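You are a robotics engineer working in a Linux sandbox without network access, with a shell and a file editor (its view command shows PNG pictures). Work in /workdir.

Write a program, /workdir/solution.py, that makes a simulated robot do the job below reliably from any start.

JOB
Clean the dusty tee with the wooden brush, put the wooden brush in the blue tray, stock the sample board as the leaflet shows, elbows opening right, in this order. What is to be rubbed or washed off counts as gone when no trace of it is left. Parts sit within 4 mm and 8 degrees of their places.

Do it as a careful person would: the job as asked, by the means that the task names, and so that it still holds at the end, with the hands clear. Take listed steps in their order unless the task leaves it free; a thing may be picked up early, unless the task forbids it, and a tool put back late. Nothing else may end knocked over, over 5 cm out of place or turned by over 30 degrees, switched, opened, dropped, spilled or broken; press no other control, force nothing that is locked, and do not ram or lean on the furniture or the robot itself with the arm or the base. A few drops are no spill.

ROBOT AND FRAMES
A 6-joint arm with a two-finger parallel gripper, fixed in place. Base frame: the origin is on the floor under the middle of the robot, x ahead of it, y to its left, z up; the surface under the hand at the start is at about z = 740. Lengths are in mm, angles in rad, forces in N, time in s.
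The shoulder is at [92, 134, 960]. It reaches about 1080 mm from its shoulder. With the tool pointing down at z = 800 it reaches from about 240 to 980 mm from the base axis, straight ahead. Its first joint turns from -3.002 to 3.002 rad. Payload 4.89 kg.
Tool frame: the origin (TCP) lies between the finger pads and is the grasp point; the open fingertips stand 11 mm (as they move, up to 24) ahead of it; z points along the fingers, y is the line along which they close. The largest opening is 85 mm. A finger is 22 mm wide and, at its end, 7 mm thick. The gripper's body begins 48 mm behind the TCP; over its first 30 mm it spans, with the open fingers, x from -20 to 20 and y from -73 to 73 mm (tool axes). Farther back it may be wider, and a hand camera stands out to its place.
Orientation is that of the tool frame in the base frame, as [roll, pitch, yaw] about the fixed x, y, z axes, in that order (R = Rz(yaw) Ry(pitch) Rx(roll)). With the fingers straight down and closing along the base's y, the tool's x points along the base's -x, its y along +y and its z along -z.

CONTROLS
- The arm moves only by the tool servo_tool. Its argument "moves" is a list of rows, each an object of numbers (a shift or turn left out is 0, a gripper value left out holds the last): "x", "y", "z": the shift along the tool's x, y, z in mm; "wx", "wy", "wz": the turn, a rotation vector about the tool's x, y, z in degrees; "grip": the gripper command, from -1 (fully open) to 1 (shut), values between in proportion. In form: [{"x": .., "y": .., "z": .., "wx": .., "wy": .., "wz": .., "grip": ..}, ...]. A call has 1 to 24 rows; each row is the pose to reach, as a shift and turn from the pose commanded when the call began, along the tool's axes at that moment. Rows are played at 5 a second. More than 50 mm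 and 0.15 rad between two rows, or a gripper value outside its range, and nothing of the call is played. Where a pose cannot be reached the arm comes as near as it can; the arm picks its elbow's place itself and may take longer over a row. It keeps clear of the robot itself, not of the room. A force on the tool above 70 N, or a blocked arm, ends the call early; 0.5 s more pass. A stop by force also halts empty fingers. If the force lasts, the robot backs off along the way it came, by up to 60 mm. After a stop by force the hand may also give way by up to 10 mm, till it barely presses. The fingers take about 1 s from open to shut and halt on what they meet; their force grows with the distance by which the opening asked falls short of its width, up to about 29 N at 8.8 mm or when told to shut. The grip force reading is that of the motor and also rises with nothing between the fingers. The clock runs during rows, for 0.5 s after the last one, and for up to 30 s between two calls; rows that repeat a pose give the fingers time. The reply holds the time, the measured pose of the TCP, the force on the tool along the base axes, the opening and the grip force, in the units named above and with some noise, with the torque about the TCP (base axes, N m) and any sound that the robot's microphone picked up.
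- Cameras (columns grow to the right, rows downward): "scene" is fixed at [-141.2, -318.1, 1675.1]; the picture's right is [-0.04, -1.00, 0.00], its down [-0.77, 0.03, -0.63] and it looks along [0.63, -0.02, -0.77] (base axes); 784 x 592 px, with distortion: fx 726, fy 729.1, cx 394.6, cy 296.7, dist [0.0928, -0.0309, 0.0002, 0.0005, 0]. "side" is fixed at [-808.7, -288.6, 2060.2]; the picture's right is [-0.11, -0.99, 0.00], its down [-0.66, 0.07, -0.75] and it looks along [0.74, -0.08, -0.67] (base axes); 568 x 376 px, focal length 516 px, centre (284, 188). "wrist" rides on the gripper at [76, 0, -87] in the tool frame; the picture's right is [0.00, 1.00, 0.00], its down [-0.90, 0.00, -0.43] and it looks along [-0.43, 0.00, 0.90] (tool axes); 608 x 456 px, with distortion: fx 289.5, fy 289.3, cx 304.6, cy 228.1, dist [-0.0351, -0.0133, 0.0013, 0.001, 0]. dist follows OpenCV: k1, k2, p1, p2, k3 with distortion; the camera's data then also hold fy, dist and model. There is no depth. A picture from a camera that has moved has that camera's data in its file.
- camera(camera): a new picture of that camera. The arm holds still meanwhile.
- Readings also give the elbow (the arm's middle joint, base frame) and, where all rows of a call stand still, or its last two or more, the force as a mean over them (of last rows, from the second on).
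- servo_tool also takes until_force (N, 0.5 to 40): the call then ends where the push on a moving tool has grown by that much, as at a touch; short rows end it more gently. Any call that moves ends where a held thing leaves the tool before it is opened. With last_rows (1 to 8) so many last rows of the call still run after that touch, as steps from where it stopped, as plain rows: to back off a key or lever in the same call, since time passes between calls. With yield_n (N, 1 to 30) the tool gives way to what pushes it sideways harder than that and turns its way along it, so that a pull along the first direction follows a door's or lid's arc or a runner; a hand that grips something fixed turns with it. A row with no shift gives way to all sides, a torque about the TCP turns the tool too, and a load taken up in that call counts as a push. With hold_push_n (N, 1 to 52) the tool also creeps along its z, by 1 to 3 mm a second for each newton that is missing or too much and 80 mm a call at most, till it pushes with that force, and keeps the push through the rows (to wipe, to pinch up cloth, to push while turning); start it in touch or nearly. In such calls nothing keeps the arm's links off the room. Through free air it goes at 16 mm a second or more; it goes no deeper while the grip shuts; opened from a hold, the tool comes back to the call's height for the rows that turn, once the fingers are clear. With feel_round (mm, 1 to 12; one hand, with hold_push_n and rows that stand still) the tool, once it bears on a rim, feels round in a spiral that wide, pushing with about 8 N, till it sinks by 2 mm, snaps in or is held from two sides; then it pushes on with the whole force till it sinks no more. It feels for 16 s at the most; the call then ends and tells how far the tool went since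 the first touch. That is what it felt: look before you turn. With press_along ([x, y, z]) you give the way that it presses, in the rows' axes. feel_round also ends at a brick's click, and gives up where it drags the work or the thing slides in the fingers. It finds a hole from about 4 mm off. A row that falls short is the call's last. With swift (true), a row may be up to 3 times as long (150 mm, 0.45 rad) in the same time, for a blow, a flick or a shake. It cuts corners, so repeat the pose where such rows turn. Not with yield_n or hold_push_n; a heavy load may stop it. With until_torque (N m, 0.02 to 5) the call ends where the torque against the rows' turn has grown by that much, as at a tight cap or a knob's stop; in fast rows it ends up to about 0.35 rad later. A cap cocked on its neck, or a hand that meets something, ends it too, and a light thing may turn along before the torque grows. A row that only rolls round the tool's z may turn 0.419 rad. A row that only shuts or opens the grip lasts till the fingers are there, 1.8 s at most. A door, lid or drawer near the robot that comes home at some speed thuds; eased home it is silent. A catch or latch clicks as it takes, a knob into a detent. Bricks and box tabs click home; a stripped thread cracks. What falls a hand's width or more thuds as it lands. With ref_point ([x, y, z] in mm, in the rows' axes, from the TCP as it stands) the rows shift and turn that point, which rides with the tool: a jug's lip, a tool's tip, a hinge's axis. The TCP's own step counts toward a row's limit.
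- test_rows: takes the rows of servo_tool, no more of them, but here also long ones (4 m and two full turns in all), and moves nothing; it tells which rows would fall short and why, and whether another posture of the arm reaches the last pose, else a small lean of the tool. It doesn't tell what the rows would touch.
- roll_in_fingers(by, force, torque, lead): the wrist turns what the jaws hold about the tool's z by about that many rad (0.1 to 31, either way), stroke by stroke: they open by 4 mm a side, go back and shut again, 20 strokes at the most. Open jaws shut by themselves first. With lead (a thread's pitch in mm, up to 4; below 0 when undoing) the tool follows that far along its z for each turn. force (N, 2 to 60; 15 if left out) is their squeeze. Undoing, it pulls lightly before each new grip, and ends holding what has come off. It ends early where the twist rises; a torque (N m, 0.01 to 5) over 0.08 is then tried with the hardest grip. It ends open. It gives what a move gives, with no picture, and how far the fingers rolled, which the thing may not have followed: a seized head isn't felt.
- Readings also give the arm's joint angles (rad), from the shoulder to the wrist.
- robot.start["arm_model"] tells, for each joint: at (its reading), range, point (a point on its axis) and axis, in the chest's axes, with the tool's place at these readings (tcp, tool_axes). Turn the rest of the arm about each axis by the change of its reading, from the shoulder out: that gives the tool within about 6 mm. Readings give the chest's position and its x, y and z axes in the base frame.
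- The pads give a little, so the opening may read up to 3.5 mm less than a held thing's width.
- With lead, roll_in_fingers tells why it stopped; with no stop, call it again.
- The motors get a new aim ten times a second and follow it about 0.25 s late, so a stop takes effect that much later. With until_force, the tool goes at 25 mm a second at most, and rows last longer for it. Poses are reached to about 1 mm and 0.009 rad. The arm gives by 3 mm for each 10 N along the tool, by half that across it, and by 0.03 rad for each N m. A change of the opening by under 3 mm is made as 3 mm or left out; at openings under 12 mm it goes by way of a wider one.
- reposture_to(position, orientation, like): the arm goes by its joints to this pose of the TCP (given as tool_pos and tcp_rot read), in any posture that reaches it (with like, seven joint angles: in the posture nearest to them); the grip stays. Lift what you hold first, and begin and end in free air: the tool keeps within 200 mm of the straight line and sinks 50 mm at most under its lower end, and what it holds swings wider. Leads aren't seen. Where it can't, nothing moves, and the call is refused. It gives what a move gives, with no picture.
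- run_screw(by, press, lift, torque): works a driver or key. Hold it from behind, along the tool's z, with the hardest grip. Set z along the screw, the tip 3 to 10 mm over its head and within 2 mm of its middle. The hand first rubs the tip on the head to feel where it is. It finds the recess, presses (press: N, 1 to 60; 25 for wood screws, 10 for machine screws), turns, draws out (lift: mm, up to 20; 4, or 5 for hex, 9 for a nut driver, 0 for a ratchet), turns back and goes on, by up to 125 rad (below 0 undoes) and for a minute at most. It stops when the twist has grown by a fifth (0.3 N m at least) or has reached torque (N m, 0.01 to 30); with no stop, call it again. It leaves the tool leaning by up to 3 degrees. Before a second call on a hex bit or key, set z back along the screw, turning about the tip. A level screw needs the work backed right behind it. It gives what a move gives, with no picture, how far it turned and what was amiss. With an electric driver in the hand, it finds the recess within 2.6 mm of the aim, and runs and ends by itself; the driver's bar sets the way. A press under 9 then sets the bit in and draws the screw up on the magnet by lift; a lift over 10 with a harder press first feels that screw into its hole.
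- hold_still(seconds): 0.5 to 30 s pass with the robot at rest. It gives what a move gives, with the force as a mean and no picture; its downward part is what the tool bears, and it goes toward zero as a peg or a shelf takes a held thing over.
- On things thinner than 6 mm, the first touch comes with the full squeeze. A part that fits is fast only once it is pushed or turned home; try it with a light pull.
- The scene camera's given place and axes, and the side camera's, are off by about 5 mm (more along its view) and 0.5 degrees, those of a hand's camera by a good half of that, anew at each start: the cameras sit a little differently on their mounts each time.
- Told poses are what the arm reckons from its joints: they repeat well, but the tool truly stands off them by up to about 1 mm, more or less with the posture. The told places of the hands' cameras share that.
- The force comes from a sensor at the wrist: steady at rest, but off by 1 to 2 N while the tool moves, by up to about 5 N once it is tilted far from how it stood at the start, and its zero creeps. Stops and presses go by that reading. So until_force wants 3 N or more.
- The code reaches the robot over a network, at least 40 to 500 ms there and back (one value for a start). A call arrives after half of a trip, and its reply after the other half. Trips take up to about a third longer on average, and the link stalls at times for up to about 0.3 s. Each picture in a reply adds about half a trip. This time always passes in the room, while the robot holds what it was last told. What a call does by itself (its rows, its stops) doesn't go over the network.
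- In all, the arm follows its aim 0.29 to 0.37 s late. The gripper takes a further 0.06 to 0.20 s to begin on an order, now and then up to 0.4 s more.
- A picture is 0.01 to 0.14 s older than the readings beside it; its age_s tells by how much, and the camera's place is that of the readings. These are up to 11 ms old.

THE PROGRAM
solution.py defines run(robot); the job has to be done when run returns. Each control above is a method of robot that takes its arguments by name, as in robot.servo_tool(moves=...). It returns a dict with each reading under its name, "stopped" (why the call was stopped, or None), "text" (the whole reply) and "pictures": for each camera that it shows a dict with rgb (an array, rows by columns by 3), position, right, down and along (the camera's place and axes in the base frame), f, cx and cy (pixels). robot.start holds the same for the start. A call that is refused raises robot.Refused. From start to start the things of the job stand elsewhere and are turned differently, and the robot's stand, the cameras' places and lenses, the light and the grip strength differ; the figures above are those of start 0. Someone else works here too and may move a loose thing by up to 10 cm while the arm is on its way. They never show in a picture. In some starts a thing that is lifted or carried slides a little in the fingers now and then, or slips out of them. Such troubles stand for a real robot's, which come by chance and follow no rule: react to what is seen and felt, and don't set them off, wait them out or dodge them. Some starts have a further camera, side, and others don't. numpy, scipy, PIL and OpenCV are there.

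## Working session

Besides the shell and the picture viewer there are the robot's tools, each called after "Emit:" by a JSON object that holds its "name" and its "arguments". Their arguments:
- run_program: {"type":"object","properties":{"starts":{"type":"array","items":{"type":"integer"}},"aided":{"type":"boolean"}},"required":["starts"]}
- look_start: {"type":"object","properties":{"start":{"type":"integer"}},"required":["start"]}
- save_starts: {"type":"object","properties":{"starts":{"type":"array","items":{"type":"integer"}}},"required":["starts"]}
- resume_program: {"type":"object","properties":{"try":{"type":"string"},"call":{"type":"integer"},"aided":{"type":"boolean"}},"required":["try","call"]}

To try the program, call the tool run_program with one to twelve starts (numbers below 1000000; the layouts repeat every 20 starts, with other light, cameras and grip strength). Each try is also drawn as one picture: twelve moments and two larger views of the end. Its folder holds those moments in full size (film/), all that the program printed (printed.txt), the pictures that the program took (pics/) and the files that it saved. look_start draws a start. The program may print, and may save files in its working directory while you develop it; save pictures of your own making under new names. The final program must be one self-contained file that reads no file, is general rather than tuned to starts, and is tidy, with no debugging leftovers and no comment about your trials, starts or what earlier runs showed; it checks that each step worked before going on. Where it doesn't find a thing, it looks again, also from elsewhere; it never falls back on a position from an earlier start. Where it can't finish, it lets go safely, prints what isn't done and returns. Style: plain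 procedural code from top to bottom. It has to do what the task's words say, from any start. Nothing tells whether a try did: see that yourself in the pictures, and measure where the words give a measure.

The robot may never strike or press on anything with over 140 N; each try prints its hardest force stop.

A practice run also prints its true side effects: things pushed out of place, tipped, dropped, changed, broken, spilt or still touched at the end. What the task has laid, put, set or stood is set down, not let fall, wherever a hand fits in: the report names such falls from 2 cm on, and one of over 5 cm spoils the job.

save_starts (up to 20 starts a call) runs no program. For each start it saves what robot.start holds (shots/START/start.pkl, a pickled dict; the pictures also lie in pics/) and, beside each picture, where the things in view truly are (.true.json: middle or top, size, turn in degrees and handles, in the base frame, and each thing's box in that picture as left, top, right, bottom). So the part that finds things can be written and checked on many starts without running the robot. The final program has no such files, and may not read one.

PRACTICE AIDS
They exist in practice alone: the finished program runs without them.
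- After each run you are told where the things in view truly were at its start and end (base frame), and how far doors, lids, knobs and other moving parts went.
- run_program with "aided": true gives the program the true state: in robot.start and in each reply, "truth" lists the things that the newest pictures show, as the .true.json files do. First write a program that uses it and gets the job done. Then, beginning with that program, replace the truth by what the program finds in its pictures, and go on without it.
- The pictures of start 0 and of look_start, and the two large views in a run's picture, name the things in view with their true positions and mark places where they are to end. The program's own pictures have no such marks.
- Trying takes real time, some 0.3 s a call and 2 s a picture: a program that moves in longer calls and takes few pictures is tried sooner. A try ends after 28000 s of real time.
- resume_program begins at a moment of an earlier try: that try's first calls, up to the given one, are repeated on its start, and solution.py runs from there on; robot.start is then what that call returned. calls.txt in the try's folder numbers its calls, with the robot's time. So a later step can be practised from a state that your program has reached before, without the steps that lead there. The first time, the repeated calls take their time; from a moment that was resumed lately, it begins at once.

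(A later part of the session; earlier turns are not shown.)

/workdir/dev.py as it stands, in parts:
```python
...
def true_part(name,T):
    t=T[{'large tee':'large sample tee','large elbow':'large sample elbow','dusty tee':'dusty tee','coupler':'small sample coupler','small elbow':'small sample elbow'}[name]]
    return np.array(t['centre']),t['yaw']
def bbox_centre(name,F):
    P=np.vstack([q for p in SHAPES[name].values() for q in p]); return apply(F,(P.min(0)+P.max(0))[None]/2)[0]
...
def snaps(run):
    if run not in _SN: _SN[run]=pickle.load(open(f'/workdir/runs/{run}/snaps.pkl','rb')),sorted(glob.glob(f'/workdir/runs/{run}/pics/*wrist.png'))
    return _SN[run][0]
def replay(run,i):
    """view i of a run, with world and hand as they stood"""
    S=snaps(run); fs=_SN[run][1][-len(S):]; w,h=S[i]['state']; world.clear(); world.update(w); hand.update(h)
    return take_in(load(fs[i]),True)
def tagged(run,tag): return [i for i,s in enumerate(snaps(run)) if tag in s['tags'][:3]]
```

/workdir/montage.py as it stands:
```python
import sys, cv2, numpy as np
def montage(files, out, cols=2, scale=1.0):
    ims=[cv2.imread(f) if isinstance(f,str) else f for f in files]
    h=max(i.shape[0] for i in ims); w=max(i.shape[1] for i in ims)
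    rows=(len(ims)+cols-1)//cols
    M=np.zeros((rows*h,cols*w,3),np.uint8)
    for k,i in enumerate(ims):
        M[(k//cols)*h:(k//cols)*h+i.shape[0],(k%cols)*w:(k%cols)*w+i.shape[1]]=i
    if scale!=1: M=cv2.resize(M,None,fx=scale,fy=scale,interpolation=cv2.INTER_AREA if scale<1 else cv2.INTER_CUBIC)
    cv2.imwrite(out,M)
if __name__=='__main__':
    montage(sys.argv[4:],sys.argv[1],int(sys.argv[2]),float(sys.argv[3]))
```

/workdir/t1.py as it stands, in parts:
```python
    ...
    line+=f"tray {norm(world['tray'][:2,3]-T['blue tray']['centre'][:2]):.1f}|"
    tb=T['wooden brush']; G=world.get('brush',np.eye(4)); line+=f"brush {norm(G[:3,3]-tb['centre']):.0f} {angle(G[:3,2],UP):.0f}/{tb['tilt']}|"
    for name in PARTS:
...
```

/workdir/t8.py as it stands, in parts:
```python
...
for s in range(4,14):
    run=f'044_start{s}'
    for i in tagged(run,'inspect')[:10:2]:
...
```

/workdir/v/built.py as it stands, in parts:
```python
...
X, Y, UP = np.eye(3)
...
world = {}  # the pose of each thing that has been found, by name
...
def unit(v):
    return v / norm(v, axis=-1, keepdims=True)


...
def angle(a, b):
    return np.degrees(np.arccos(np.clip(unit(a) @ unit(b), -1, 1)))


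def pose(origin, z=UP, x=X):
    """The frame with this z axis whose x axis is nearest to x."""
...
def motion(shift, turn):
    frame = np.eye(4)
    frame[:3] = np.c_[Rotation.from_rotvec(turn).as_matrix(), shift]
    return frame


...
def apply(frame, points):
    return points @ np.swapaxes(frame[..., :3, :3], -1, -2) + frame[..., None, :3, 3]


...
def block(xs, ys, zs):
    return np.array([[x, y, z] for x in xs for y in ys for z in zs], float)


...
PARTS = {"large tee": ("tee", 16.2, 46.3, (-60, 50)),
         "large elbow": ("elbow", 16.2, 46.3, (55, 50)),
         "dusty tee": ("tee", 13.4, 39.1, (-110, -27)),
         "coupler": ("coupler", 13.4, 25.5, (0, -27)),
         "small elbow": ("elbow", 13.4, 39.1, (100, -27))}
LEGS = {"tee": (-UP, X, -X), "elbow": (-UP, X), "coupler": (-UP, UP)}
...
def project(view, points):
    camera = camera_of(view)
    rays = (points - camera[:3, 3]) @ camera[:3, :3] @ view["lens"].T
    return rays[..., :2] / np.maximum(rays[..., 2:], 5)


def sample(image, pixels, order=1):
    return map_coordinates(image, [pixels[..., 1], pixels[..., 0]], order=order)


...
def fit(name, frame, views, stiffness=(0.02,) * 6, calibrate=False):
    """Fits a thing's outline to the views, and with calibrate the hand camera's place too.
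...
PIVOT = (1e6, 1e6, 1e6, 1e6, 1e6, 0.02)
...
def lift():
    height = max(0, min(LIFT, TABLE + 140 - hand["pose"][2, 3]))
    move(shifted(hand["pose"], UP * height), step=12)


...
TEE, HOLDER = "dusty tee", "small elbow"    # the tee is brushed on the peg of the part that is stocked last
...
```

```bash
cd /workdir && cat > t9.py <<'EOF'
from dev import *
NM={'large tee':'large sample tee','large elbow':'large sample elbow','dusty tee':'dusty tee','coupler':'small sample coupler','small elbow':'small sample elbow','brush':'wooden brush'}
for run in sys.argv[1:]:
    line=''; last=None
    for i,s in enumerate(snaps(run)):
        w,h=s['state']; l=h['load']
        if l and s['truth']:
            T={t['name']:t for t in s['truth']} if isinstance(s['truth'],list) else s['truth']
            t=T.get(NM[l['name']])
            if not t: continue
            F=w[l['name']]; c=F[:3,3] if l['name']=='brush' else bbox_centre(l['name'],F)
            d=(np.array(t['centre'])-c)@h['pose'][:3,:3]
            if last is None or norm(d-last)>1.8: line+=f" {i}:{l['name'][:5]}{d.round().astype(int).tolist()}".replace(', ',',')+f"w{h['width']:.0f}"
            last=d
        elif not l: last=None
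    print(run[-7:],line[:420])
EOF
python t9.py 044_start{4,5,6,7,8,9,10,11,12,13}
```

```text
_start4  15:brush[-1,2,0]w19 23:dusty[-1,0,0]w26 28:brush[-1,0,0]w40 43:dusty[0,0,1]w27 48:brush[-1,0,0]w40 51:brush[-1,0,2]w40 52:brush[-3,0,4]w40 53:brush[-4,1,6]w40 59:brush[-1,0,1]w18 71:brush[-3,0,2]w40 76:brush[-2,0,2]w19 88:brush[-1,0,-1]w40 93:brush[-2,0,0]w18 101:brush[-1,0,0]w40 106:brush[0,0,0]w18 114:brush[-1,0,-1]w40 119:brush[5,0,0]w14 127:brush[-1,0,-1]w40
_start5  15:brush[-1,-1,3]w9 20:brush[-2,0,0]w19 28:dusty[1,0,0]w26 33:brush[-2,1,0]w40 48:dusty[2,0,0]w27 53:brush[-2,0,-1]w40 61:brush[1,0,2]w18 73:brush[1,0,1]w40 78:brush[1,-1,1]w14 90:brush[1,0,1]w40 96:brush[0,0,1]w18 108:brush[0,0,1]w40 113:brush[1,-1,1]w14 125:brush[1,0,2]w40 133:brush[1,0,0]w18 145:brush[0,0,1]w40
_start6  15:brush[-1,0,0]w18 23:dusty[0,0,0]w26 28:brush[-1,0,1]w40 43:dusty[1,0,1]w27 48:brush[0,0,1]w40 51:brush[-3,0,3]w40 53:brush[-2,0,6]w40 58:brush[2,0,0]w19 70:brush[0,0,0]w40 71:brush[-2,0,2]w40 74:brush[-4,0,6]w40 81:brush[5,-1,1]w14 93:brush[0,0,1]w40 108:brush[-7,-1,1]w14 120:brush[-1,-1,2]w40 121:brush[-3,-1,5]w40 135:brush[5,0,1]w15 143:brush[-2,0,3]w40 161:brush[6,0,3]w14
_start7  19:brush[-3,0,1]w16 27:dusty[-1,0,3]w26 32:brush[1,-1,1]w40 47:dusty[0,1,1]w27 52:brush[1,0,2]w40 60:brush[0,-1,4]w14 72:brush[-1,0,6]w40 80:brush[-1,0,3]w18 92:brush[0,0,1]w40 99:brush[-1,0,0]w19 111:brush[-2,0,0]w40 112:brush[-1,0,3]w40 117:brush[-6,-1,2]w14 129:brush[-1,0,2]w40 139:brush[-1,1,-1]w18 147:brush[-1,0,0]w40 149:brush[-2,0,3]w40
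_start8  15:brush[-7,0,-2]w14 23:dusty[0,-1,0]w26 28:brush[0,-1,0]w40 43:dusty[1,0,1]w27 48:brush[0,0,1]w40 55:brush[-5,0,1]w14 67:brush[0,0,1]w40 72:brush[4,0,1]w15 84:brush[0,0,0]w40 89:brush[-6,-1,2]w14 101:brush[0,0,1]w40 106:brush[3,1,0]w15 118:brush[-1,0,0]w40 123:brush[-5,0,2]w14 135:brush[0,0,0]w40
_start9  15:brush[-1,0,2]w19 23:dusty[0,0,0]w26 28:brush[0,-1,1]w40 43:dusty[0,1,0]w27 48:brush[0,0,0]w40 61:brush[-1,0,0]w18 73:brush[1,0,1]w40 79:brush[2,-3,-2]w16 91:brush[-1,1,0]w40 96:brush[-1,-1,2]w18 108:brush[0,0,1]w40 113:brush[0,0,1]w18 125:brush[0,-1,0]w40 130:brush[2,3,0]w17 138:brush[0,0,0]w40
start10  15:brush[-3,0,0]w16 23:dusty[0,1,-1]w26 28:brush[0,1,1]w40 43:dusty[0,0,0]w27 48:brush[1,0,1]w40 60:brush[0,0,0]w40 72:brush[-1,0,-1]w40 90:brush[0,1,3]w16 102:brush[0,0,1]w40 108:brush[0,-1,-1]w41 120:brush[-1,0,0]w40 134:brush[-1,0,3]w41 146:brush[0,0,2]w40 152:brush[-1,-1,1]w40 164:brush[-2,0,-1]w40
start11  15:brush[4,0,1]w15 23:dusty[0,-1,1]w27 28:brush[-1,0,0]w40 43:dusty[1,0,0]w27 48:brush[-1,0,-1]w40
start12  15:brush[2,-1,0]w17 23:dusty[1,1,0]w26 41:brush[0,0,0]w17 49:brush[-1,0,0]w40 51:brush[-3,0,4]w40 55:brush[-6,0,6]w40 64:dusty[1,0,1]w27 69:brush[0,0,0]w40 78:brush[-1,0,2]w19 90:brush[-1,0,0]w40 91:brush[-2,0,8]w40 97:brush[1,0,0]w18 109:brush[-1,0,0]w40 113:brush[-2,0,3]w40 114:brush[-5,0,7]w40 120:brush[1,1,0]w18 128:brush[0,0,0]w40 133:brush[1,0,0]w17 141:brush[0,0,1]w40 146:brush[1,1,1]w18
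start13  15:brush[-1,1,0]w19 23:dusty[0,0,0]w26 28:brush[1,0,1]w40 43:dusty[1,0,1]w27 48:brush[1,-1,1]w40 55:brush[-1,2,5]w8 64:brush[-1,0,1]w19 72:brush[0,-1,1]w40 77:brush[0,0,2]w18 89:brush[1,0,1]w40 95:brush[-1,-1,1]w19 107:brush[-1,0,-1]w40 112:brush[0,0,6]w18 117:brush[0,0,1]w40 129:brush[1,0,1]w40 134:brush[1,0,1]w19 146:brush[0,-1,1]w40
```

```bash
cd /workdir
cat > t10.py <<'EOF'
from dev import *
ims=[]
for s in (4,5,7,9,10):
    run=f'044_start{s}'; I=tagged(run,'inspect')[:10]
    for i in I:
        v=replay(run,i); way=snaps(run)[i]['way']; F=world[TEE]
        p=project(v,apply(F,(way*(10 if way[1] else 39))[None]))[0].round().astype(int); r=66 if way[1] else 33
        im=cv2.getRectSubPix(v['rgb'],(2*r,2*r),(float(p[0]),float(p[1])))
        ims.append(cv2.resize(np.clip(im[:,:,::-1]*1.6,0,255).astype(np.uint8),(190,190),interpolation=cv2.INTER_CUBIC))
montage(ims,'v/a.png',10,1)
EOF
python t10.py
```

```text
(no output)
```

View /workdir/v/a.png

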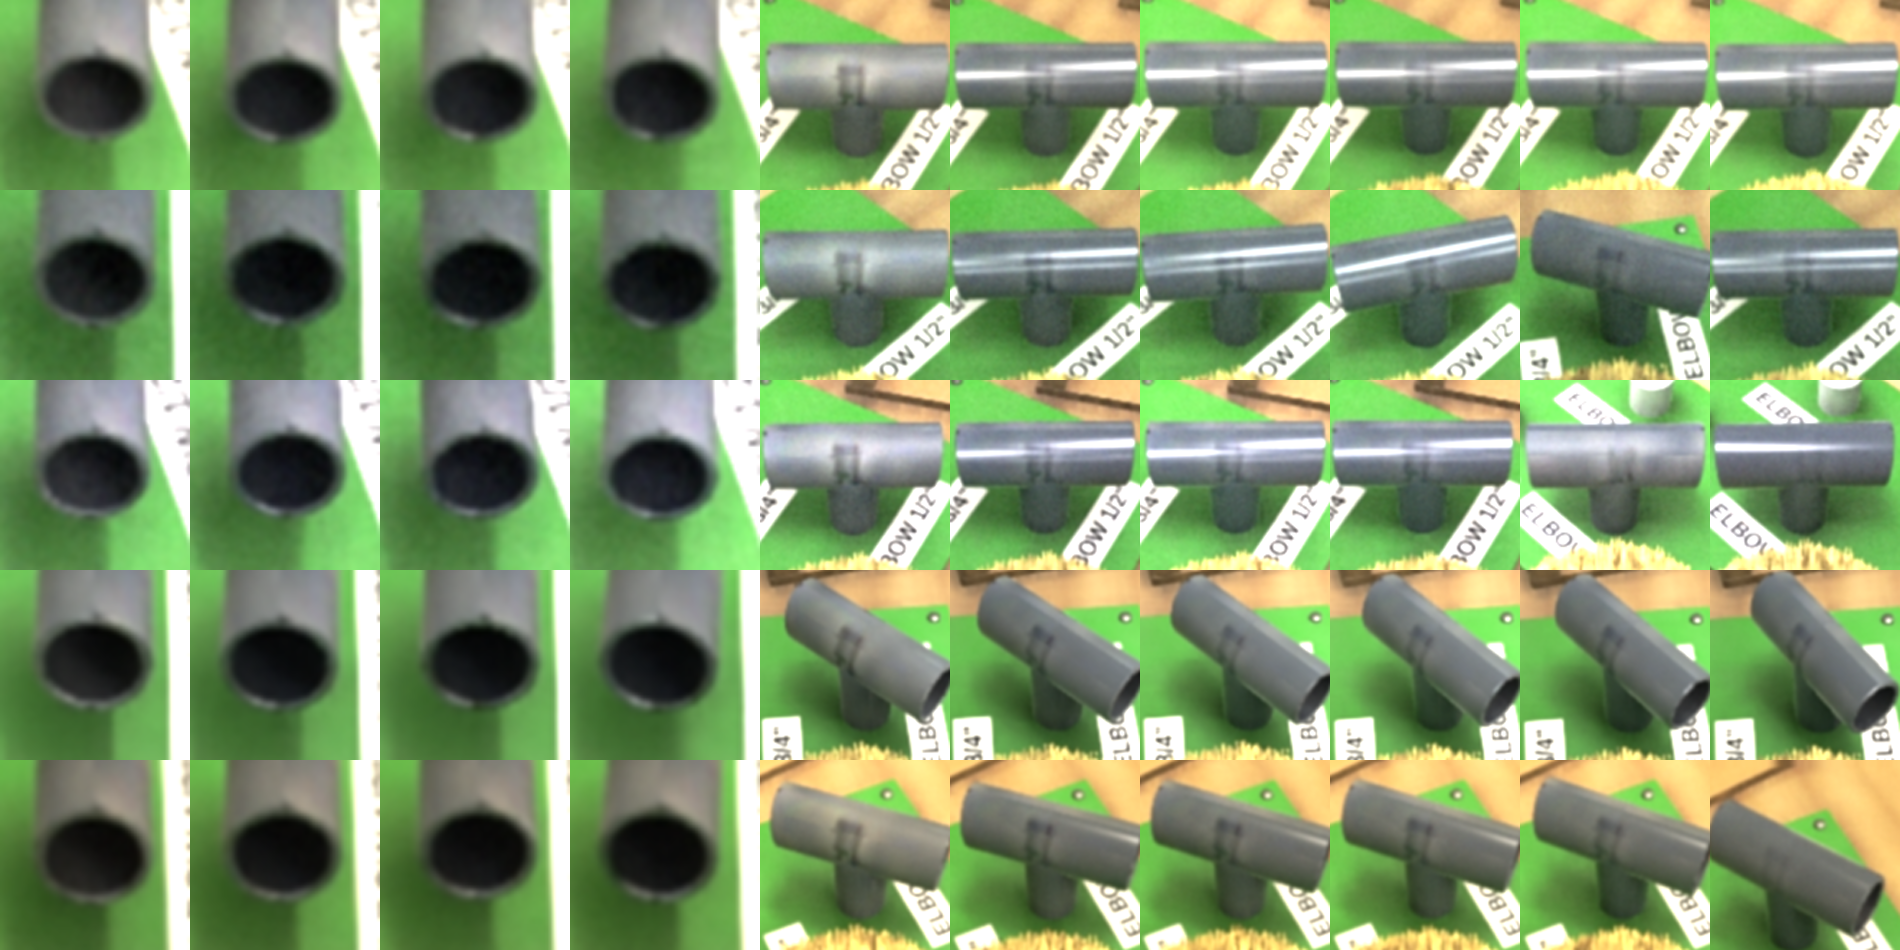

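```bash
cd /workdir && cat > t11.py <<'EOF'
from dev import *
def patches(way):
    radius, arm = PARTS[TEE][1:3]
    def wall(leg, toward, r, outs, turns):
        return np.array([leg*out + Rotation.from_rotvec(leg*np.radians(t)).apply(toward)*r for out in outs for t in turns])
    F=world[TEE]; up=UP@F[:3,:3]
    if way[1]:
        return [wall(leg, unit(way+up*0.5*abs(leg[0])), radius, range(20,35,2), range(-35,36,5)) for leg in LEGS['tee']]
    return [wall(way,-up,0.79*radius,arm-np.arange(2,10),range(-50,51,5))]
for run in sys.argv[1:]:
    line=run[-7:]; last=None; n=0
    for i in tagged(run,'inspect')[:13]:
        v=replay(run,i); way=snaps(run)[i]['way']; world[TEE]=fit(TEE,world[TEE],[v],PIVOT)[0]
        c=np.array([[np.median(sample(v['rgb'][...,k],project(v,apply(world[TEE],P)))) for k in (0,2)] for P in patches(way)])
        if last is None or (last!=way).any(): ref=c; line+=f"\n   {way.astype(int)} R{c[:,0].round()}"
        else: line+=' '+'/'.join(f"{100*a:.0f}" for a in c[:,0]/ref[:,0])+'('+'/'.join(f"{100*a:.0f}" for a in c[:,1]/c[:,0]/ref[:,1]*ref[:,0]-1)+')'
        last=way
    print(line)
EOF
python t11.py 044_start{4,5,6,7,8,9,10,12,13} | cut -c1-170
cat > t12.py <<'EOF'
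from dev import *
FACE=block(np.arange(36,90,1.5),np.arange(-14,14.1,0.7),[6])
def texture(view,frames):
    grey=np.log(view['rgb'].sum(-1)+20); grey=grey-cv2.GaussianBlur(grey,(0,0),5)
    t=sample(grey,project(view,apply(frames,FACE)))
    return unit(t-t.mean(-1,keepdims=True))
for run in sys.argv[1:]:
    line=run[-7:]; S=snaps(run); n=0
    for i,s in enumerate(S):
        w,h=s['state']; l=h['load']
        if not l or l['name']!='brush' or 'inspect' not in s['tags']:
            if not l: ref=None
            continue
        v=replay(run,i); F=world['brush']; t=s['truth'];t=[x for x in t if x['name']=='wooden brush'][0]
        d=(np.array(t['centre'])-F[:3,3])@F[:3,:3]; tilt=t.get('tilt',0)-angle(F[:3,2],UP)
        if ref is None: ref=texture(v,F); d0=d; t0=tilt; line+=' |'; continue
        G=block(np.arange(-6,6.1,1),np.arange(-14,4,1),[0]); t1=time.time()
        sc=texture(v,np.array([F@pose([x,0,z]) for x,z,_ in G]))@ref; k=sc.argmax(); n+=1
        if n<14: line+=f" {G[k,0]:.0f},{G[k,1]:.0f}:{sc[k]:.2f}[{(d-d0)[0]:.0f},{(d-d0)[2]:.0f},{tilt-t0:.0f}]"
    print(line,round(time.time()-t1,2))
EOF
python t12.py 044_start{4,6,9,12}
```

```text
_start4
   [ 0  0 -1] R[27.] 64(15) 67(18) 62(17)
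   [0 1 0] R[49. 82. 89.] 90/76/71(2/9/8) 85/84/81(9/8/8) 77/76/72(9/8/8) 85/85/80(8/7/7) 84/87/80(9/5/8)
   [ 0 -1  0] R[30. 61. 59.] 118/107/109(4/-7/-1) 94/99/100(5/-1/-2)
_start5
   [ 0  0 -1] R[20.] 56(20) 48(27) 58(25)
   [0 1 0] R[46. 74. 84.] 90/77/73(-0/2/8) 84/80/76(3/6/9) 81/79/80(6/4/9) 53/72/60(-4/1/7) 71/76/72(7/6/8) 69/75/72(7/5/9) 55/72/62(1/-0/3) 77/80/78(7/6/7)
_start6
   [ 0  0 -1] R[14.] 71(23) 59(27) 67(20)
   [0 1 0] R[32. 52. 61.] 103/103/91(-2/2/5) 96/93/86(-3/0/1) 84/93/80(-7/-3/-1) 93/100/88(-2/-3/-1) 92/104/88(-9/-4/-2) 112/113/104(17/11/14) 113/118/111(18/10/14) 115/1
_start7
   [ 0  0 -1] R[26.] 61(20) 64(19) 75(14)
   [0 1 0] R[50. 83. 86.] 82/75/69(3/7/7) 82/81/79(8/4/9) 74/79/73(9/8/7) 94/106/99(-4/-10/-1) 74/72/73(-4/-5/6) 72/77/80(3/-5/5) 62/70/74(-1/-7/8) 51/67/69(-5/-9/5)
_start8
   [ 0  0 -1] R[15.] 53(20) 64(22) 56(18)
   [0 1 0] R[40. 66. 72.] 86/75/76(-1/2/8) 90/88/93(4/3/7) 59/70/70(-8/-1/2) 87/85/82(6/7/9) 62/69/71(-10/-2/2) 86/84/83(4/5/6) 59/68/67(-7/-2/3)
_start9
   [ 0  0 -1] R[20.] 60(24) 63(23) 59(25)
   [0 1 0] R[34. 57. 64.] 93/98/87(-1/3/3) 84/101/93(5/3/0) 82/101/95(-0/3/1) 81/99/88(3/2/1) 87/97/86(-6/-3/-1)
   [ 0 -1  0] R[47. 81. 85.] 82/86/77(5/7/7) 74/80/70(6/7/6)
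start10
   [ 0  0 -1] R[18.] 67(18) 70(17) 56(18)
   [0 1 0] R[45. 67. 71.] 88/87/77(-2/2/3) 85/87/77(-0/2/5) 80/91/80(-1/2/3) 70/90/81(-2/1/5) 108/123/139(5/-7/-15)
   [ 0 -1  0] R[29. 57. 58.] 96/88/97(-3/-5/0) 140/111/119(13/8/7)
start12
   [ 0  0 -1] R[22.] 61(21) 65(20) 55(21)
   [0 1 0] R[49. 80. 80.] 61/64/72(-4/-3/-3) 64/67/64(-14/-2/2) 58/64/60(-16/-9/-4) 91/80/81(2/7/11) 75/79/74(8/7/11) 69/75/73(9/10/8) 74/82/76(10/7/8) 74/82/76(9/9/9)
start13
   [ 0  0 -1] R[14.] 85(12) 80(11) 68(8)
   [0 1 0] R[50. 77. 87.] 86/80/79(-0/0/6) 72/85/83(7/-3/7) 65/77/75(5/-2/4) 56/72/73(-7/-3/-3) 55/72/71(-6/-5/-2) 72/80/79(7/3/6) 56/71/69(-7/-2/-1) 53/69/69(-7/-6/-1)
_start4 | 0,-1:0.90[-0,-0,-0] 0,1:0.77[0,-1,-0] 0,-1:0.69[-0,-1,-0] | 0,1:0.96[0,-0,-0] 0,0:0.96[-0,1,-0] 1,2:0.85[1,-1,2] 1,0:0.78[1,-4,5] 1,0:0.81[2,-6,7] -3,-5:0.41[0,-7,8] | | | | | 0.13
_start6 | 0,2:0.94[0,1,1] 0,1:0.95[-0,0,-0] 0,0:0.93[0,1,0] | 0,0:0.78[-0,-0,0] 0,0:0.90[-1,-1,0] 0,-1:0.63[-0,-3,4] 1,-4:0.58[-0,-4,4] 3,-4:0.59[3,-5,4] | 0,0:0.79[0,-3,2] 0,0:0.80[1,-2,3] 0,1:0.73[1,-3,2] 2,-6:0.68[2,-6,7] 2,-4:0.72[2,-6,6] | | | 0.05
_start9 | 0,0:0.75[-0,-0,-0] 0,1:0.63[0,-0,-0] 0,0:0.59[-0,0,0] | 0,0:0.88[0,0,-0] 0,0:0.84[0,-0,-0] 0,0:0.79[0,-0,-1] 0,0:0.77[-0,-0,-1] 0,1:0.74[0,-1,0] -1,3:0.37[0,-0,-1] -1,2:0.37[1,-1,-0] 0,0:0.37[1,-0,-0] | 0,-1:0.96[-1,-1,1] | | | | -1,1:0.92[-1,0,1] 0.04
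start12 | 0,0:0.86[1,-4,4] 0,0:0.86[1,-4,4] 0,-2:0.73[1,-8,8] | | 4,2:0.57[5,-6,7] 4,1:0.50[4,-6,6] | 1,-2:0.94[0,-0,-0] 1,-1:0.95[0,0,-1] 1,-1:0.90[1,-0,0] 0,3:0.76[1,-3,4] 1,-1:0.80[2,-7,7] 5,-14:0.34[2,-6,7] | | 0.07
```

```bash
cd /workdir && cat > t12.py <<'EOF'
from dev import *
FACE=block(np.arange(52,94,1.0),np.arange(-17,17.1,0.6),[5])
def prep(view):
    grey=np.log(view['rgb'][...,:2].sum(-1)+20); grey=grey-cv2.GaussianBlur(grey,(0,0),3)
    return grey/np.sqrt(cv2.GaussianBlur(grey**2,(0,0),5)+1e-4)
def texture(view,g,frames):
    t=sample(g,project(view,apply(frames,FACE)))
    return unit(t-t.mean(-1,keepdims=True))
def slid(p,dx=0,dz=0,piv=45): return pose([piv+dx,0,dz])@motion(0*UP,-Y*np.radians(p))@pose([-piv,0,0])
E=[]
for run in sys.argv[1:]:
    line=run[-7:]; S=snaps(run); n=0
    for i,s in enumerate(S):
        w,h=s['state']; l=h['load']
        if not l or l['name']!='brush' or 'inspect' not in s['tags']:
            if not l: ref=None
            continue
        v=replay(run,i); F=world['brush']; t=s['truth'];t=[x for x in t if x['name']=='wooden brush'][0]
        d=(np.array(t['centre'])-F[:3,3])@F[:3,:3]; tilt=t.get('tilt',0)-angle(F[:3,2],UP); g=prep(v)
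        if ref is None: ref=texture(v,g,F); d0=d; t0=tilt; line+=' |'; continue
        G=block(np.arange(-6,16.1,1),np.arange(-2,4.1,1),[0]); t1=time.time()
        sc=texture(v,g,np.array([F@slid(*a) for a in G]))@ref; k=sc.argmax(); n+=1
        E.append((G[k,0]+(d-d0)[2]*1.2,sc[k]))
        if n<14: line+=f" {G[k,0]:.0f},{G[k,1]:.0f}:{sc[k]:.2f}[{(d-d0)[2]:.0f},{tilt-t0:.0f}]"
    if run[-1] in '4692': print(line,round(time.time()-t1,2))
E=np.array(E); print(len(E),np.percentile(np.abs(E[:,0]),[50,90,100]),np.percentile(E[:,1],[0,10,50]))
EOF
python t12.py 044_start{4,5,6,7,8,9,10,11,12,13}
```

```text
_start4 | -1,0:0.83[-0,-0] -1,1:0.65[-1,-0] 0,0:0.53[-1,-0] | 1,0:0.90[-0,-0] 0,0:0.90[1,-0] 0,2:0.59[-1,2] 2,1:0.42[-4,5] 7,1:0.48[-6,7] 3,4:0.13[-7,8] | | | | | 0.15
_start6 | 0,1:0.87[1,1] 1,0:0.91[0,-0] 1,0:0.90[1,0] | -1,0:0.60[-0,0] 0,0:0.83[-1,0] 1,0:0.51[-3,4] -2,0:0.39[-4,4] 4,2:0.42[-5,4] | -2,0:0.62[-3,2] 0,0:0.67[-2,3] -1,0:0.49[-3,2] -6,0:0.41[-6,7] -5,0:0.52[-6,6] | | | 0.06
_start9 | 0,0:0.64[-0,-0] 2,0:0.46[-0,-0] -6,-1:0.42[0,0] | 1,0:0.86[0,-0] 0,0:0.79[-0,-0] 1,0:0.69[-0,-1] 1,0:0.69[-0,-1] 2,0:0.65[-1,0] 7,0:0.18[-0,-1] 7,0:0.17[-1,-0] 7,0:0.18[-0,-0] | -1,0:0.91[-1,1] | | | | -1,0:0.82[0,1] 0.04
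start12 | -1,0:0.81[-4,4] -2,0:0.79[-4,4] -4,-1:0.69[-8,8] | | 10,4:0.37[-6,7] 11,4:0.26[-6,6] | 1,0:0.89[-0,-0] -1,1:0.89[0,-1] 0,1:0.84[-0,0] 8,1:0.50[-3,4] -4,0:0.57[-7,7] 16,1:0.15[-6,7] | | 0.08
114 [ 1.51198054  7.21356367 13.71008474] [0.01907563 0.25432957 0.6462521 ]
```

```bash
cd /workdir && ls && wc -l src/*.py && cat build.sh && cat src/a_core.py src/b_shapes.py
```

```text
__pycache__
bore.py
build.sh
collect.py
crops.py
dev.py
e1.py
exp1.py
expc.py
expv.py
geo.py
insp.py
lib0.py
lib1.py
mkres.py
montage.py
pics
plantest.py
rim.py
rimv.py
runs
shots
solution.py
src
start0
t1.py
t10.py
t11.py
t12.py
t2.py
t3.py
t4.py
t5.py
t6.py
t7.py
t8.py
t9.py
tail.py
teeview.py
v
  193 src/a_core.py
   86 src/b_shapes.py
  160 src/c_vision.py
   73 src/d_clear.py
  194 src/e_find.py
  236 src/f_handle.py
  157 src/g_clean.py
   42 src/h_run.py
 1141 total
#!/bin/sh
# build.sh [extra dev files]
cat src/*.py "$@" > solution.py && python -m py_compile solution.py
"""Cleans the dusty tee with the brush, puts the brush in the tray and stocks the sample board.

Lengths are in mm. A pose is a 4 x 4 matrix in the base frame.
"""
from functools import lru_cache

import cv2
import numpy as np
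from numpy.linalg import inv, norm
from scipy.ndimage import map_coordinates
from scipy.spatial.transform import Rotation

X, Y, UP = np.eye(3)
TABLE = 740.0
OPEN = 85.0

hand = {}   # the robot, its arm's measures and its latest readings
world = {}  # the pose of each thing that has been found, by name


class Trouble(Exception):
    """A step did not go as planned."""


# ---------------------------------------------------------------- geometry

def unit(v):
    return v / norm(v, axis=-1, keepdims=True)


def level(degrees):
    return np.array([np.cos(np.radians(degrees)), np.sin(np.radians(degrees)), 0.0])


def heading(v):
    return np.degrees(np.arctan2(v[1], v[0]))


def angle(a, b):
    return np.degrees(np.arccos(np.clip(unit(a) @ unit(b), -1, 1)))


def pose(origin, z=UP, x=X):
    """The frame with this z axis whose x axis is nearest to x."""
    z = unit(np.asarray(z, float))
    x = unit(x - z * (x @ z))
    frame = np.eye(4)
    frame[:3] = np.c_[x, np.cross(z, x), z, origin]
    return frame


def motion(shift, turn):
    frame = np.eye(4)
    frame[:3] = np.c_[Rotation.from_rotvec(turn).as_matrix(), shift]
    return frame


def shifted(frame, shift):
    frame = frame.copy()
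    frame[..., :3, 3] += shift
    return frame


def spun(frame, degrees):
    """The frame turned about the upright through its origin."""
    return shifted(motion(0 * UP, UP * np.radians(degrees)) @ shifted(frame, -frame[:3, 3]), frame[:3, 3])


def backed(tool, distance):
    return shifted(tool, -tool[:3, 2] * distance)


def apply(frame, points):
    return points @ np.swapaxes(frame[..., :3, :3], -1, -2) + frame[..., None, :3, 3]


def turn_between(a, b):
    return Rotation.from_matrix(a[:3, :3].T @ b[:3, :3]).as_rotvec()


def apart(a, b):
    """Distance in mm and angle in degrees between two poses."""
    return norm(a[:3, 3] - b[:3, 3]), np.degrees(norm(turn_between(a, b)))


# ---------------------------------------------------------------- the arm's reach

def measure_arm(start):
    model = start["arm_model"]
    points = np.array(model["point"]) + start["chest position"]
    tcp = np.array(model["tcp"]) + start["chest position"]
    along, across = unit(np.array(model["tool_axes"][2])), unit(np.array(model["axis"][1]))
    length = (tcp - points[5]) @ along
    wrist = tcp - along * length
    link = lambda a, b: norm(np.cross(a - b, across))
    hand.update(shoulder=np.r_[points[0][:2], points[1][2]], length=length, offset=(wrist - points[0]) @ across,
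                knee=link(wrist, points[4]), reach=link(points[3], points[1]) + link(points[4], points[3]))


def wrist_axes(position, along):
    """For a tool's place and direction: the wrist's centre, the elbow's axis and the fifth joint's axis."""
    centre = position - along * hand["length"]
    out = centre - hand["shoulder"]
    radius = np.hypot(out[..., 0], out[..., 1])
    bearing = np.arctan2(out[..., 1], out[..., 0]) - np.arcsin(np.minimum(hand["offset"] / radius, 1))
    across = np.stack([-np.sin(bearing), np.cos(bearing), 0 * bearing], -1)
    return centre, across, unit(np.cross(across, along))


def roll_of(tool):
    fifth = wrist_axes(tool[..., :3, 3], tool[..., :3, 2])[2]
    return np.arctan2(-(fifth * tool[..., :3, 1]).sum(-1), (fifth * tool[..., :3, 0]).sum(-1))


def reachable(tool):
    centre, across, fifth = wrist_axes(tool[..., :3, 3], tool[..., :3, 2])
    forearm = centre + fifth * hand["knee"] - across * hand["offset"] - hand["shoulder"]
    span = norm(forearm, axis=-1)
    ahead = (np.cross(across, UP) * forearm).sum(-1)
    return ((span < hand["reach"] - 12) & (span > 210) & (ahead > 80) & (np.abs(roll_of(tool)) < 2.9)
            & (np.abs((across * tool[..., :3, 2]).sum(-1)) < 0.92) & (tool[..., 2, 2] < -0.3))


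def outward(point):
    return unit((point - hand["shoulder"]) * [1, 1, 0])


# ---------------------------------------------------------------- moving

def note(reply):
    hand["pose"] = motion(reply["tool_pos"], Rotation.from_euler("xyz", reply["tcp_rot"]).as_rotvec())
    hand["width"] = reply["grip_width"]
    return reply


def play(poses, **options):
    """Moves through the poses. Returns False if the robot stopped on the way."""
    for first in range(0, len(poses), 24):
        rows = []
        for goal in poses[first:first + 24]:
            shift = (goal[:3, 3] - hand["pose"][:3, 3]) @ hand["pose"][:3, :3]
            turn = np.degrees(turn_between(hand["pose"], goal))
            rows.append(dict(zip(("x", "y", "z", "wx", "wy", "wz"), np.r_[shift, turn].tolist())))
        stopped = note(hand["robot"].servo_tool(moves=rows, **options))["stopped"]
        if hand["load"] and hand["width"] < hand["load"]["width"] - 5:
            raise Trouble(f"the {hand['load']['name']} slipped")
        if stopped:
            return False
        if max(apart(hand["pose"], goal)) > 6:
            raise Trouble("the arm fell short of a pose")
    return True


def straight(start, goal, step=40):
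    turn = turn_between(start, goal)
    shift = goal[:3, 3] - start[:3, 3]
    count = int(max(1, np.ceil(norm(shift) / step), np.ceil(norm(turn) / 0.12)))
    return [shifted(start @ motion([0, 0, 0], turn * k / count), shift * k / count) for k in range(1, count + 1)]


def swing(start, goal):
    """Poses along the straight line between two poses that take the last joint the way it can go."""
    rolls = roll_of(start), roll_of(goal)
    count = len(straight(start, goal))
    while True:
        poses = []
        for share in np.arange(1, count + 1) / count:
            position = start[:3, 3] * (1 - share) + goal[:3, 3] * share
            along = unit(start[:3, 2] * (1 - share) + goal[:3, 2] * share)
            roll = rolls[0] * (1 - share) + rolls[1] * share
            poses.append(pose(position, along, wrist_axes(position, along)[2]) @ motion([0, 0, 0], UP * roll))
        if max(apart(a, b)[1] for a, b in zip([start] + poses, poses)) < 7.2:
            return poses
        count = int(count * 1.2) + 1


def move(*goals, step=40):
    poses = []
    for goal in goals:
        poses += straight(poses[-1] if poses else hand["pose"], goal, step)
    if not play(poses):
        raise Trouble("a move was stopped")


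def feel(goal, step, force):
    """Moves until something is touched. Returns how much of the way is left."""
    play(straight(hand["pose"], goal, step), until_force=force)
    return apart(hand["pose"], goal)[0]


def jaws(width):
    note(hand["robot"].servo_tool(moves=[{"grip": float(1 - 2 * min(width, OPEN) / OPEN)}]))
    return hand["width"]


# ---------------------------------------------------------------- what the things look like
# A shape lists its convex pieces, as corner points, under their colours.

def block(xs, ys, zs):
    return np.array([[x, y, z] for x in xs for y in ys for z in zs], float)


def ring(centre, axis, radius, other=None):
    """An oval round an axis in the x-z plane, with this radius along y and the other across."""
    turns = np.linspace(0, 2 * np.pi, 20, endpoint=False)
    flat = np.c_[radius * np.cos(turns), (other or radius) * np.sin(turns), 0 * turns]
    return apply(pose(centre, axis, Y), flat)


def tube(*rings):
    return [np.r_[a, b] for a, b in zip(rings, rings[1:])]


def fitting(kind, radius, arm):
    """The origin lies where the legs meet, the leg for the peg points down and the others lie along x."""
    mouth = ring(-UP * arm, UP, radius)
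    if kind == "coupler":
        return tube(mouth, ring(UP * arm, UP, radius))
    if kind == "tee":
        return tube(mouth, ring(0 * UP, UP, radius)) + tube(ring(-X * arm, X, radius), ring(X * arm, X, radius))
    bend = [ring(radius * (X * (1 - np.cos(a)) - UP * (1 - np.sin(a))), UP * np.cos(a) + X * np.sin(a), radius)
            for a in np.linspace(0, np.pi / 2, 6)]
    return [np.r_[mouth, bend[0]], np.vstack(bend), np.r_[bend[-1], ring(X * arm, X, radius)]]


# The parts in the leaflet's order: kind, radius, length of a leg, and their peg's place on the board.
PARTS = {"large tee": ("tee", 16.2, 46.3, (-60, 50)),
         "large elbow": ("elbow", 16.2, 46.3, (55, 50)),
         "dusty tee": ("tee", 13.4, 39.1, (-110, -27)),
         "coupler": ("coupler", 13.4, 25.5, (0, -27)),
         "small elbow": ("elbow", 13.4, 39.1, (100, -27))}
LEGS = {"tee": (-UP, X, -X), "elbow": (-UP, X), "coupler": (-UP, UP)}
TWINS = {"tee": pose(0 * UP, UP, -X), "elbow": pose(0 * UP, -X, -UP), "coupler": pose(0 * UP, -UP)}
PEG_HEIGHT, BOARD_THICKNESS, BOARD_HALF = 20.0, 12.0, (175, 85)

SHAPES = {name: {"grey": fitting(*part[:3])} for name, part in PARTS.items()}
SHAPES["board"] = {"green": [block((-1, 1), (-1, 1), (-1, 0)) * [*BOARD_HALF, BOARD_THICKNESS]], "not green": []}
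for _, radius, _, (x, y) in PARTS.values():
    peg = [ring([x, y, z], UP, 0.76 * radius - less) for z, less in ((0, 0), (PEG_HEIGHT - 1, 0), (PEG_HEIGHT, 1))]
    SHAPES["board"]["not green"] += [np.vstack(peg), block((x - 44, x + 44), (y - 41, y - 21), [0])]

# The brush lies in its x-y plane with the bristles toward x.
SHAPES["brush"] = {colour: tube(*[ring(X * x, X, wide, thick) for x, wide, thick in profile]) for colour, profile in (
    ("yellow", ((-65, 9.8, 4.8), (-45, 8.8, 4.8), (-12, 6.2, 4.5), (0, 6.8, 4.5), (8, 11, 5), (18, 17, 5.5), (25, 18, 5.5))),
    ("blue", ((-97, 3, 2), (-88, 7.5, 4), (-76, 9.6, 4.8), (-65, 9.8, 4.8))),
    (None, ((25, 19, 6), (50, 19, 6), (97, 25, 6))))}
SHAPES["tray"] = {"blue": [np.vstack([ring([x, y, z], UP, 12) for x, y, z in block((-118, 118), (-38, 38), (0, 20))])]}
# The leaflet's origin is the middle of its lower edge, and its prop is on the side of y.
SHAPES["leaflet"] = {"plain": [block((-210, 210), [0], (0, 20)), block((-210, 210), [0], (20, 297))],
                     None: [block((-210, 210), (0, 100), (0, 297))]}

# How each thing rests on the table, at a heading of zero.
RESTING = {name: pose(UP * (TABLE + part[1]), Y) for name, part in PARTS.items()}
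RESTING.update(board=pose(UP * (TABLE + BOARD_THICKNESS)), brush=pose(UP * (TABLE + 6)), tray=pose(UP * TABLE),
               leaflet=motion(UP * TABLE, -X * np.radians(27)))

# The boxes that the hand keeps clear of, by their lowest and highest corners.
SOLIDS = {name: [piece for pieces in shape.values() for piece in pieces] for name, shape in SHAPES.items()}
SOLIDS["tray"] = [wall * side for side in ([1, 1, 1], [-1, -1, 1])
                  for wall in (block((-130, 130), (45, 51), (0, 20)), block((125, 131), (-50, 50), (0, 20)))]
SOLIDS = {name: np.array([[box.min(0), box.max(0)] for box in boxes]) for name, boxes in SOLIDS.items()}


def fingertip(width):
    """How far the fingertips stand ahead of the TCP."""
    return np.sqrt(57 ** 2 - (width / 2 - 5) ** 2) - 33


def hand_boxes(width):
    """The hand in the tool frame: pads, fingers, knuckles, links, palm, body, socket, camera and its bracket."""
    half, tip = width / 2, fingertip(width)
    finger = [block((-11, 11), (half, half + 7.5), (tip - 39, tip)),
              block((-11, 11), (half + 7, half + 14), (tip - 45, tip - 6)),
              block((-14, 14), (half + 5, half + 33), (tip - 60, tip - 42)),
              block((-19.5, 19.5), (half - 5, 62 + 0.16 * width), (-100, tip - 55))]
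    return [box * [1, side, 1] for box in finger for side in (1, -1)] + [
        block((-19.5, 19.5), (-30, 30), (-100, -53)), block((-38, 38), (-40, 40), (-190, -85)),
        block((-53, -30), (-20, 20), (-125, -88)), block((65, 101), (-30, 30), (-122, -86)),
        block((35, 90), (-25, 25), (-135, -112))]
```

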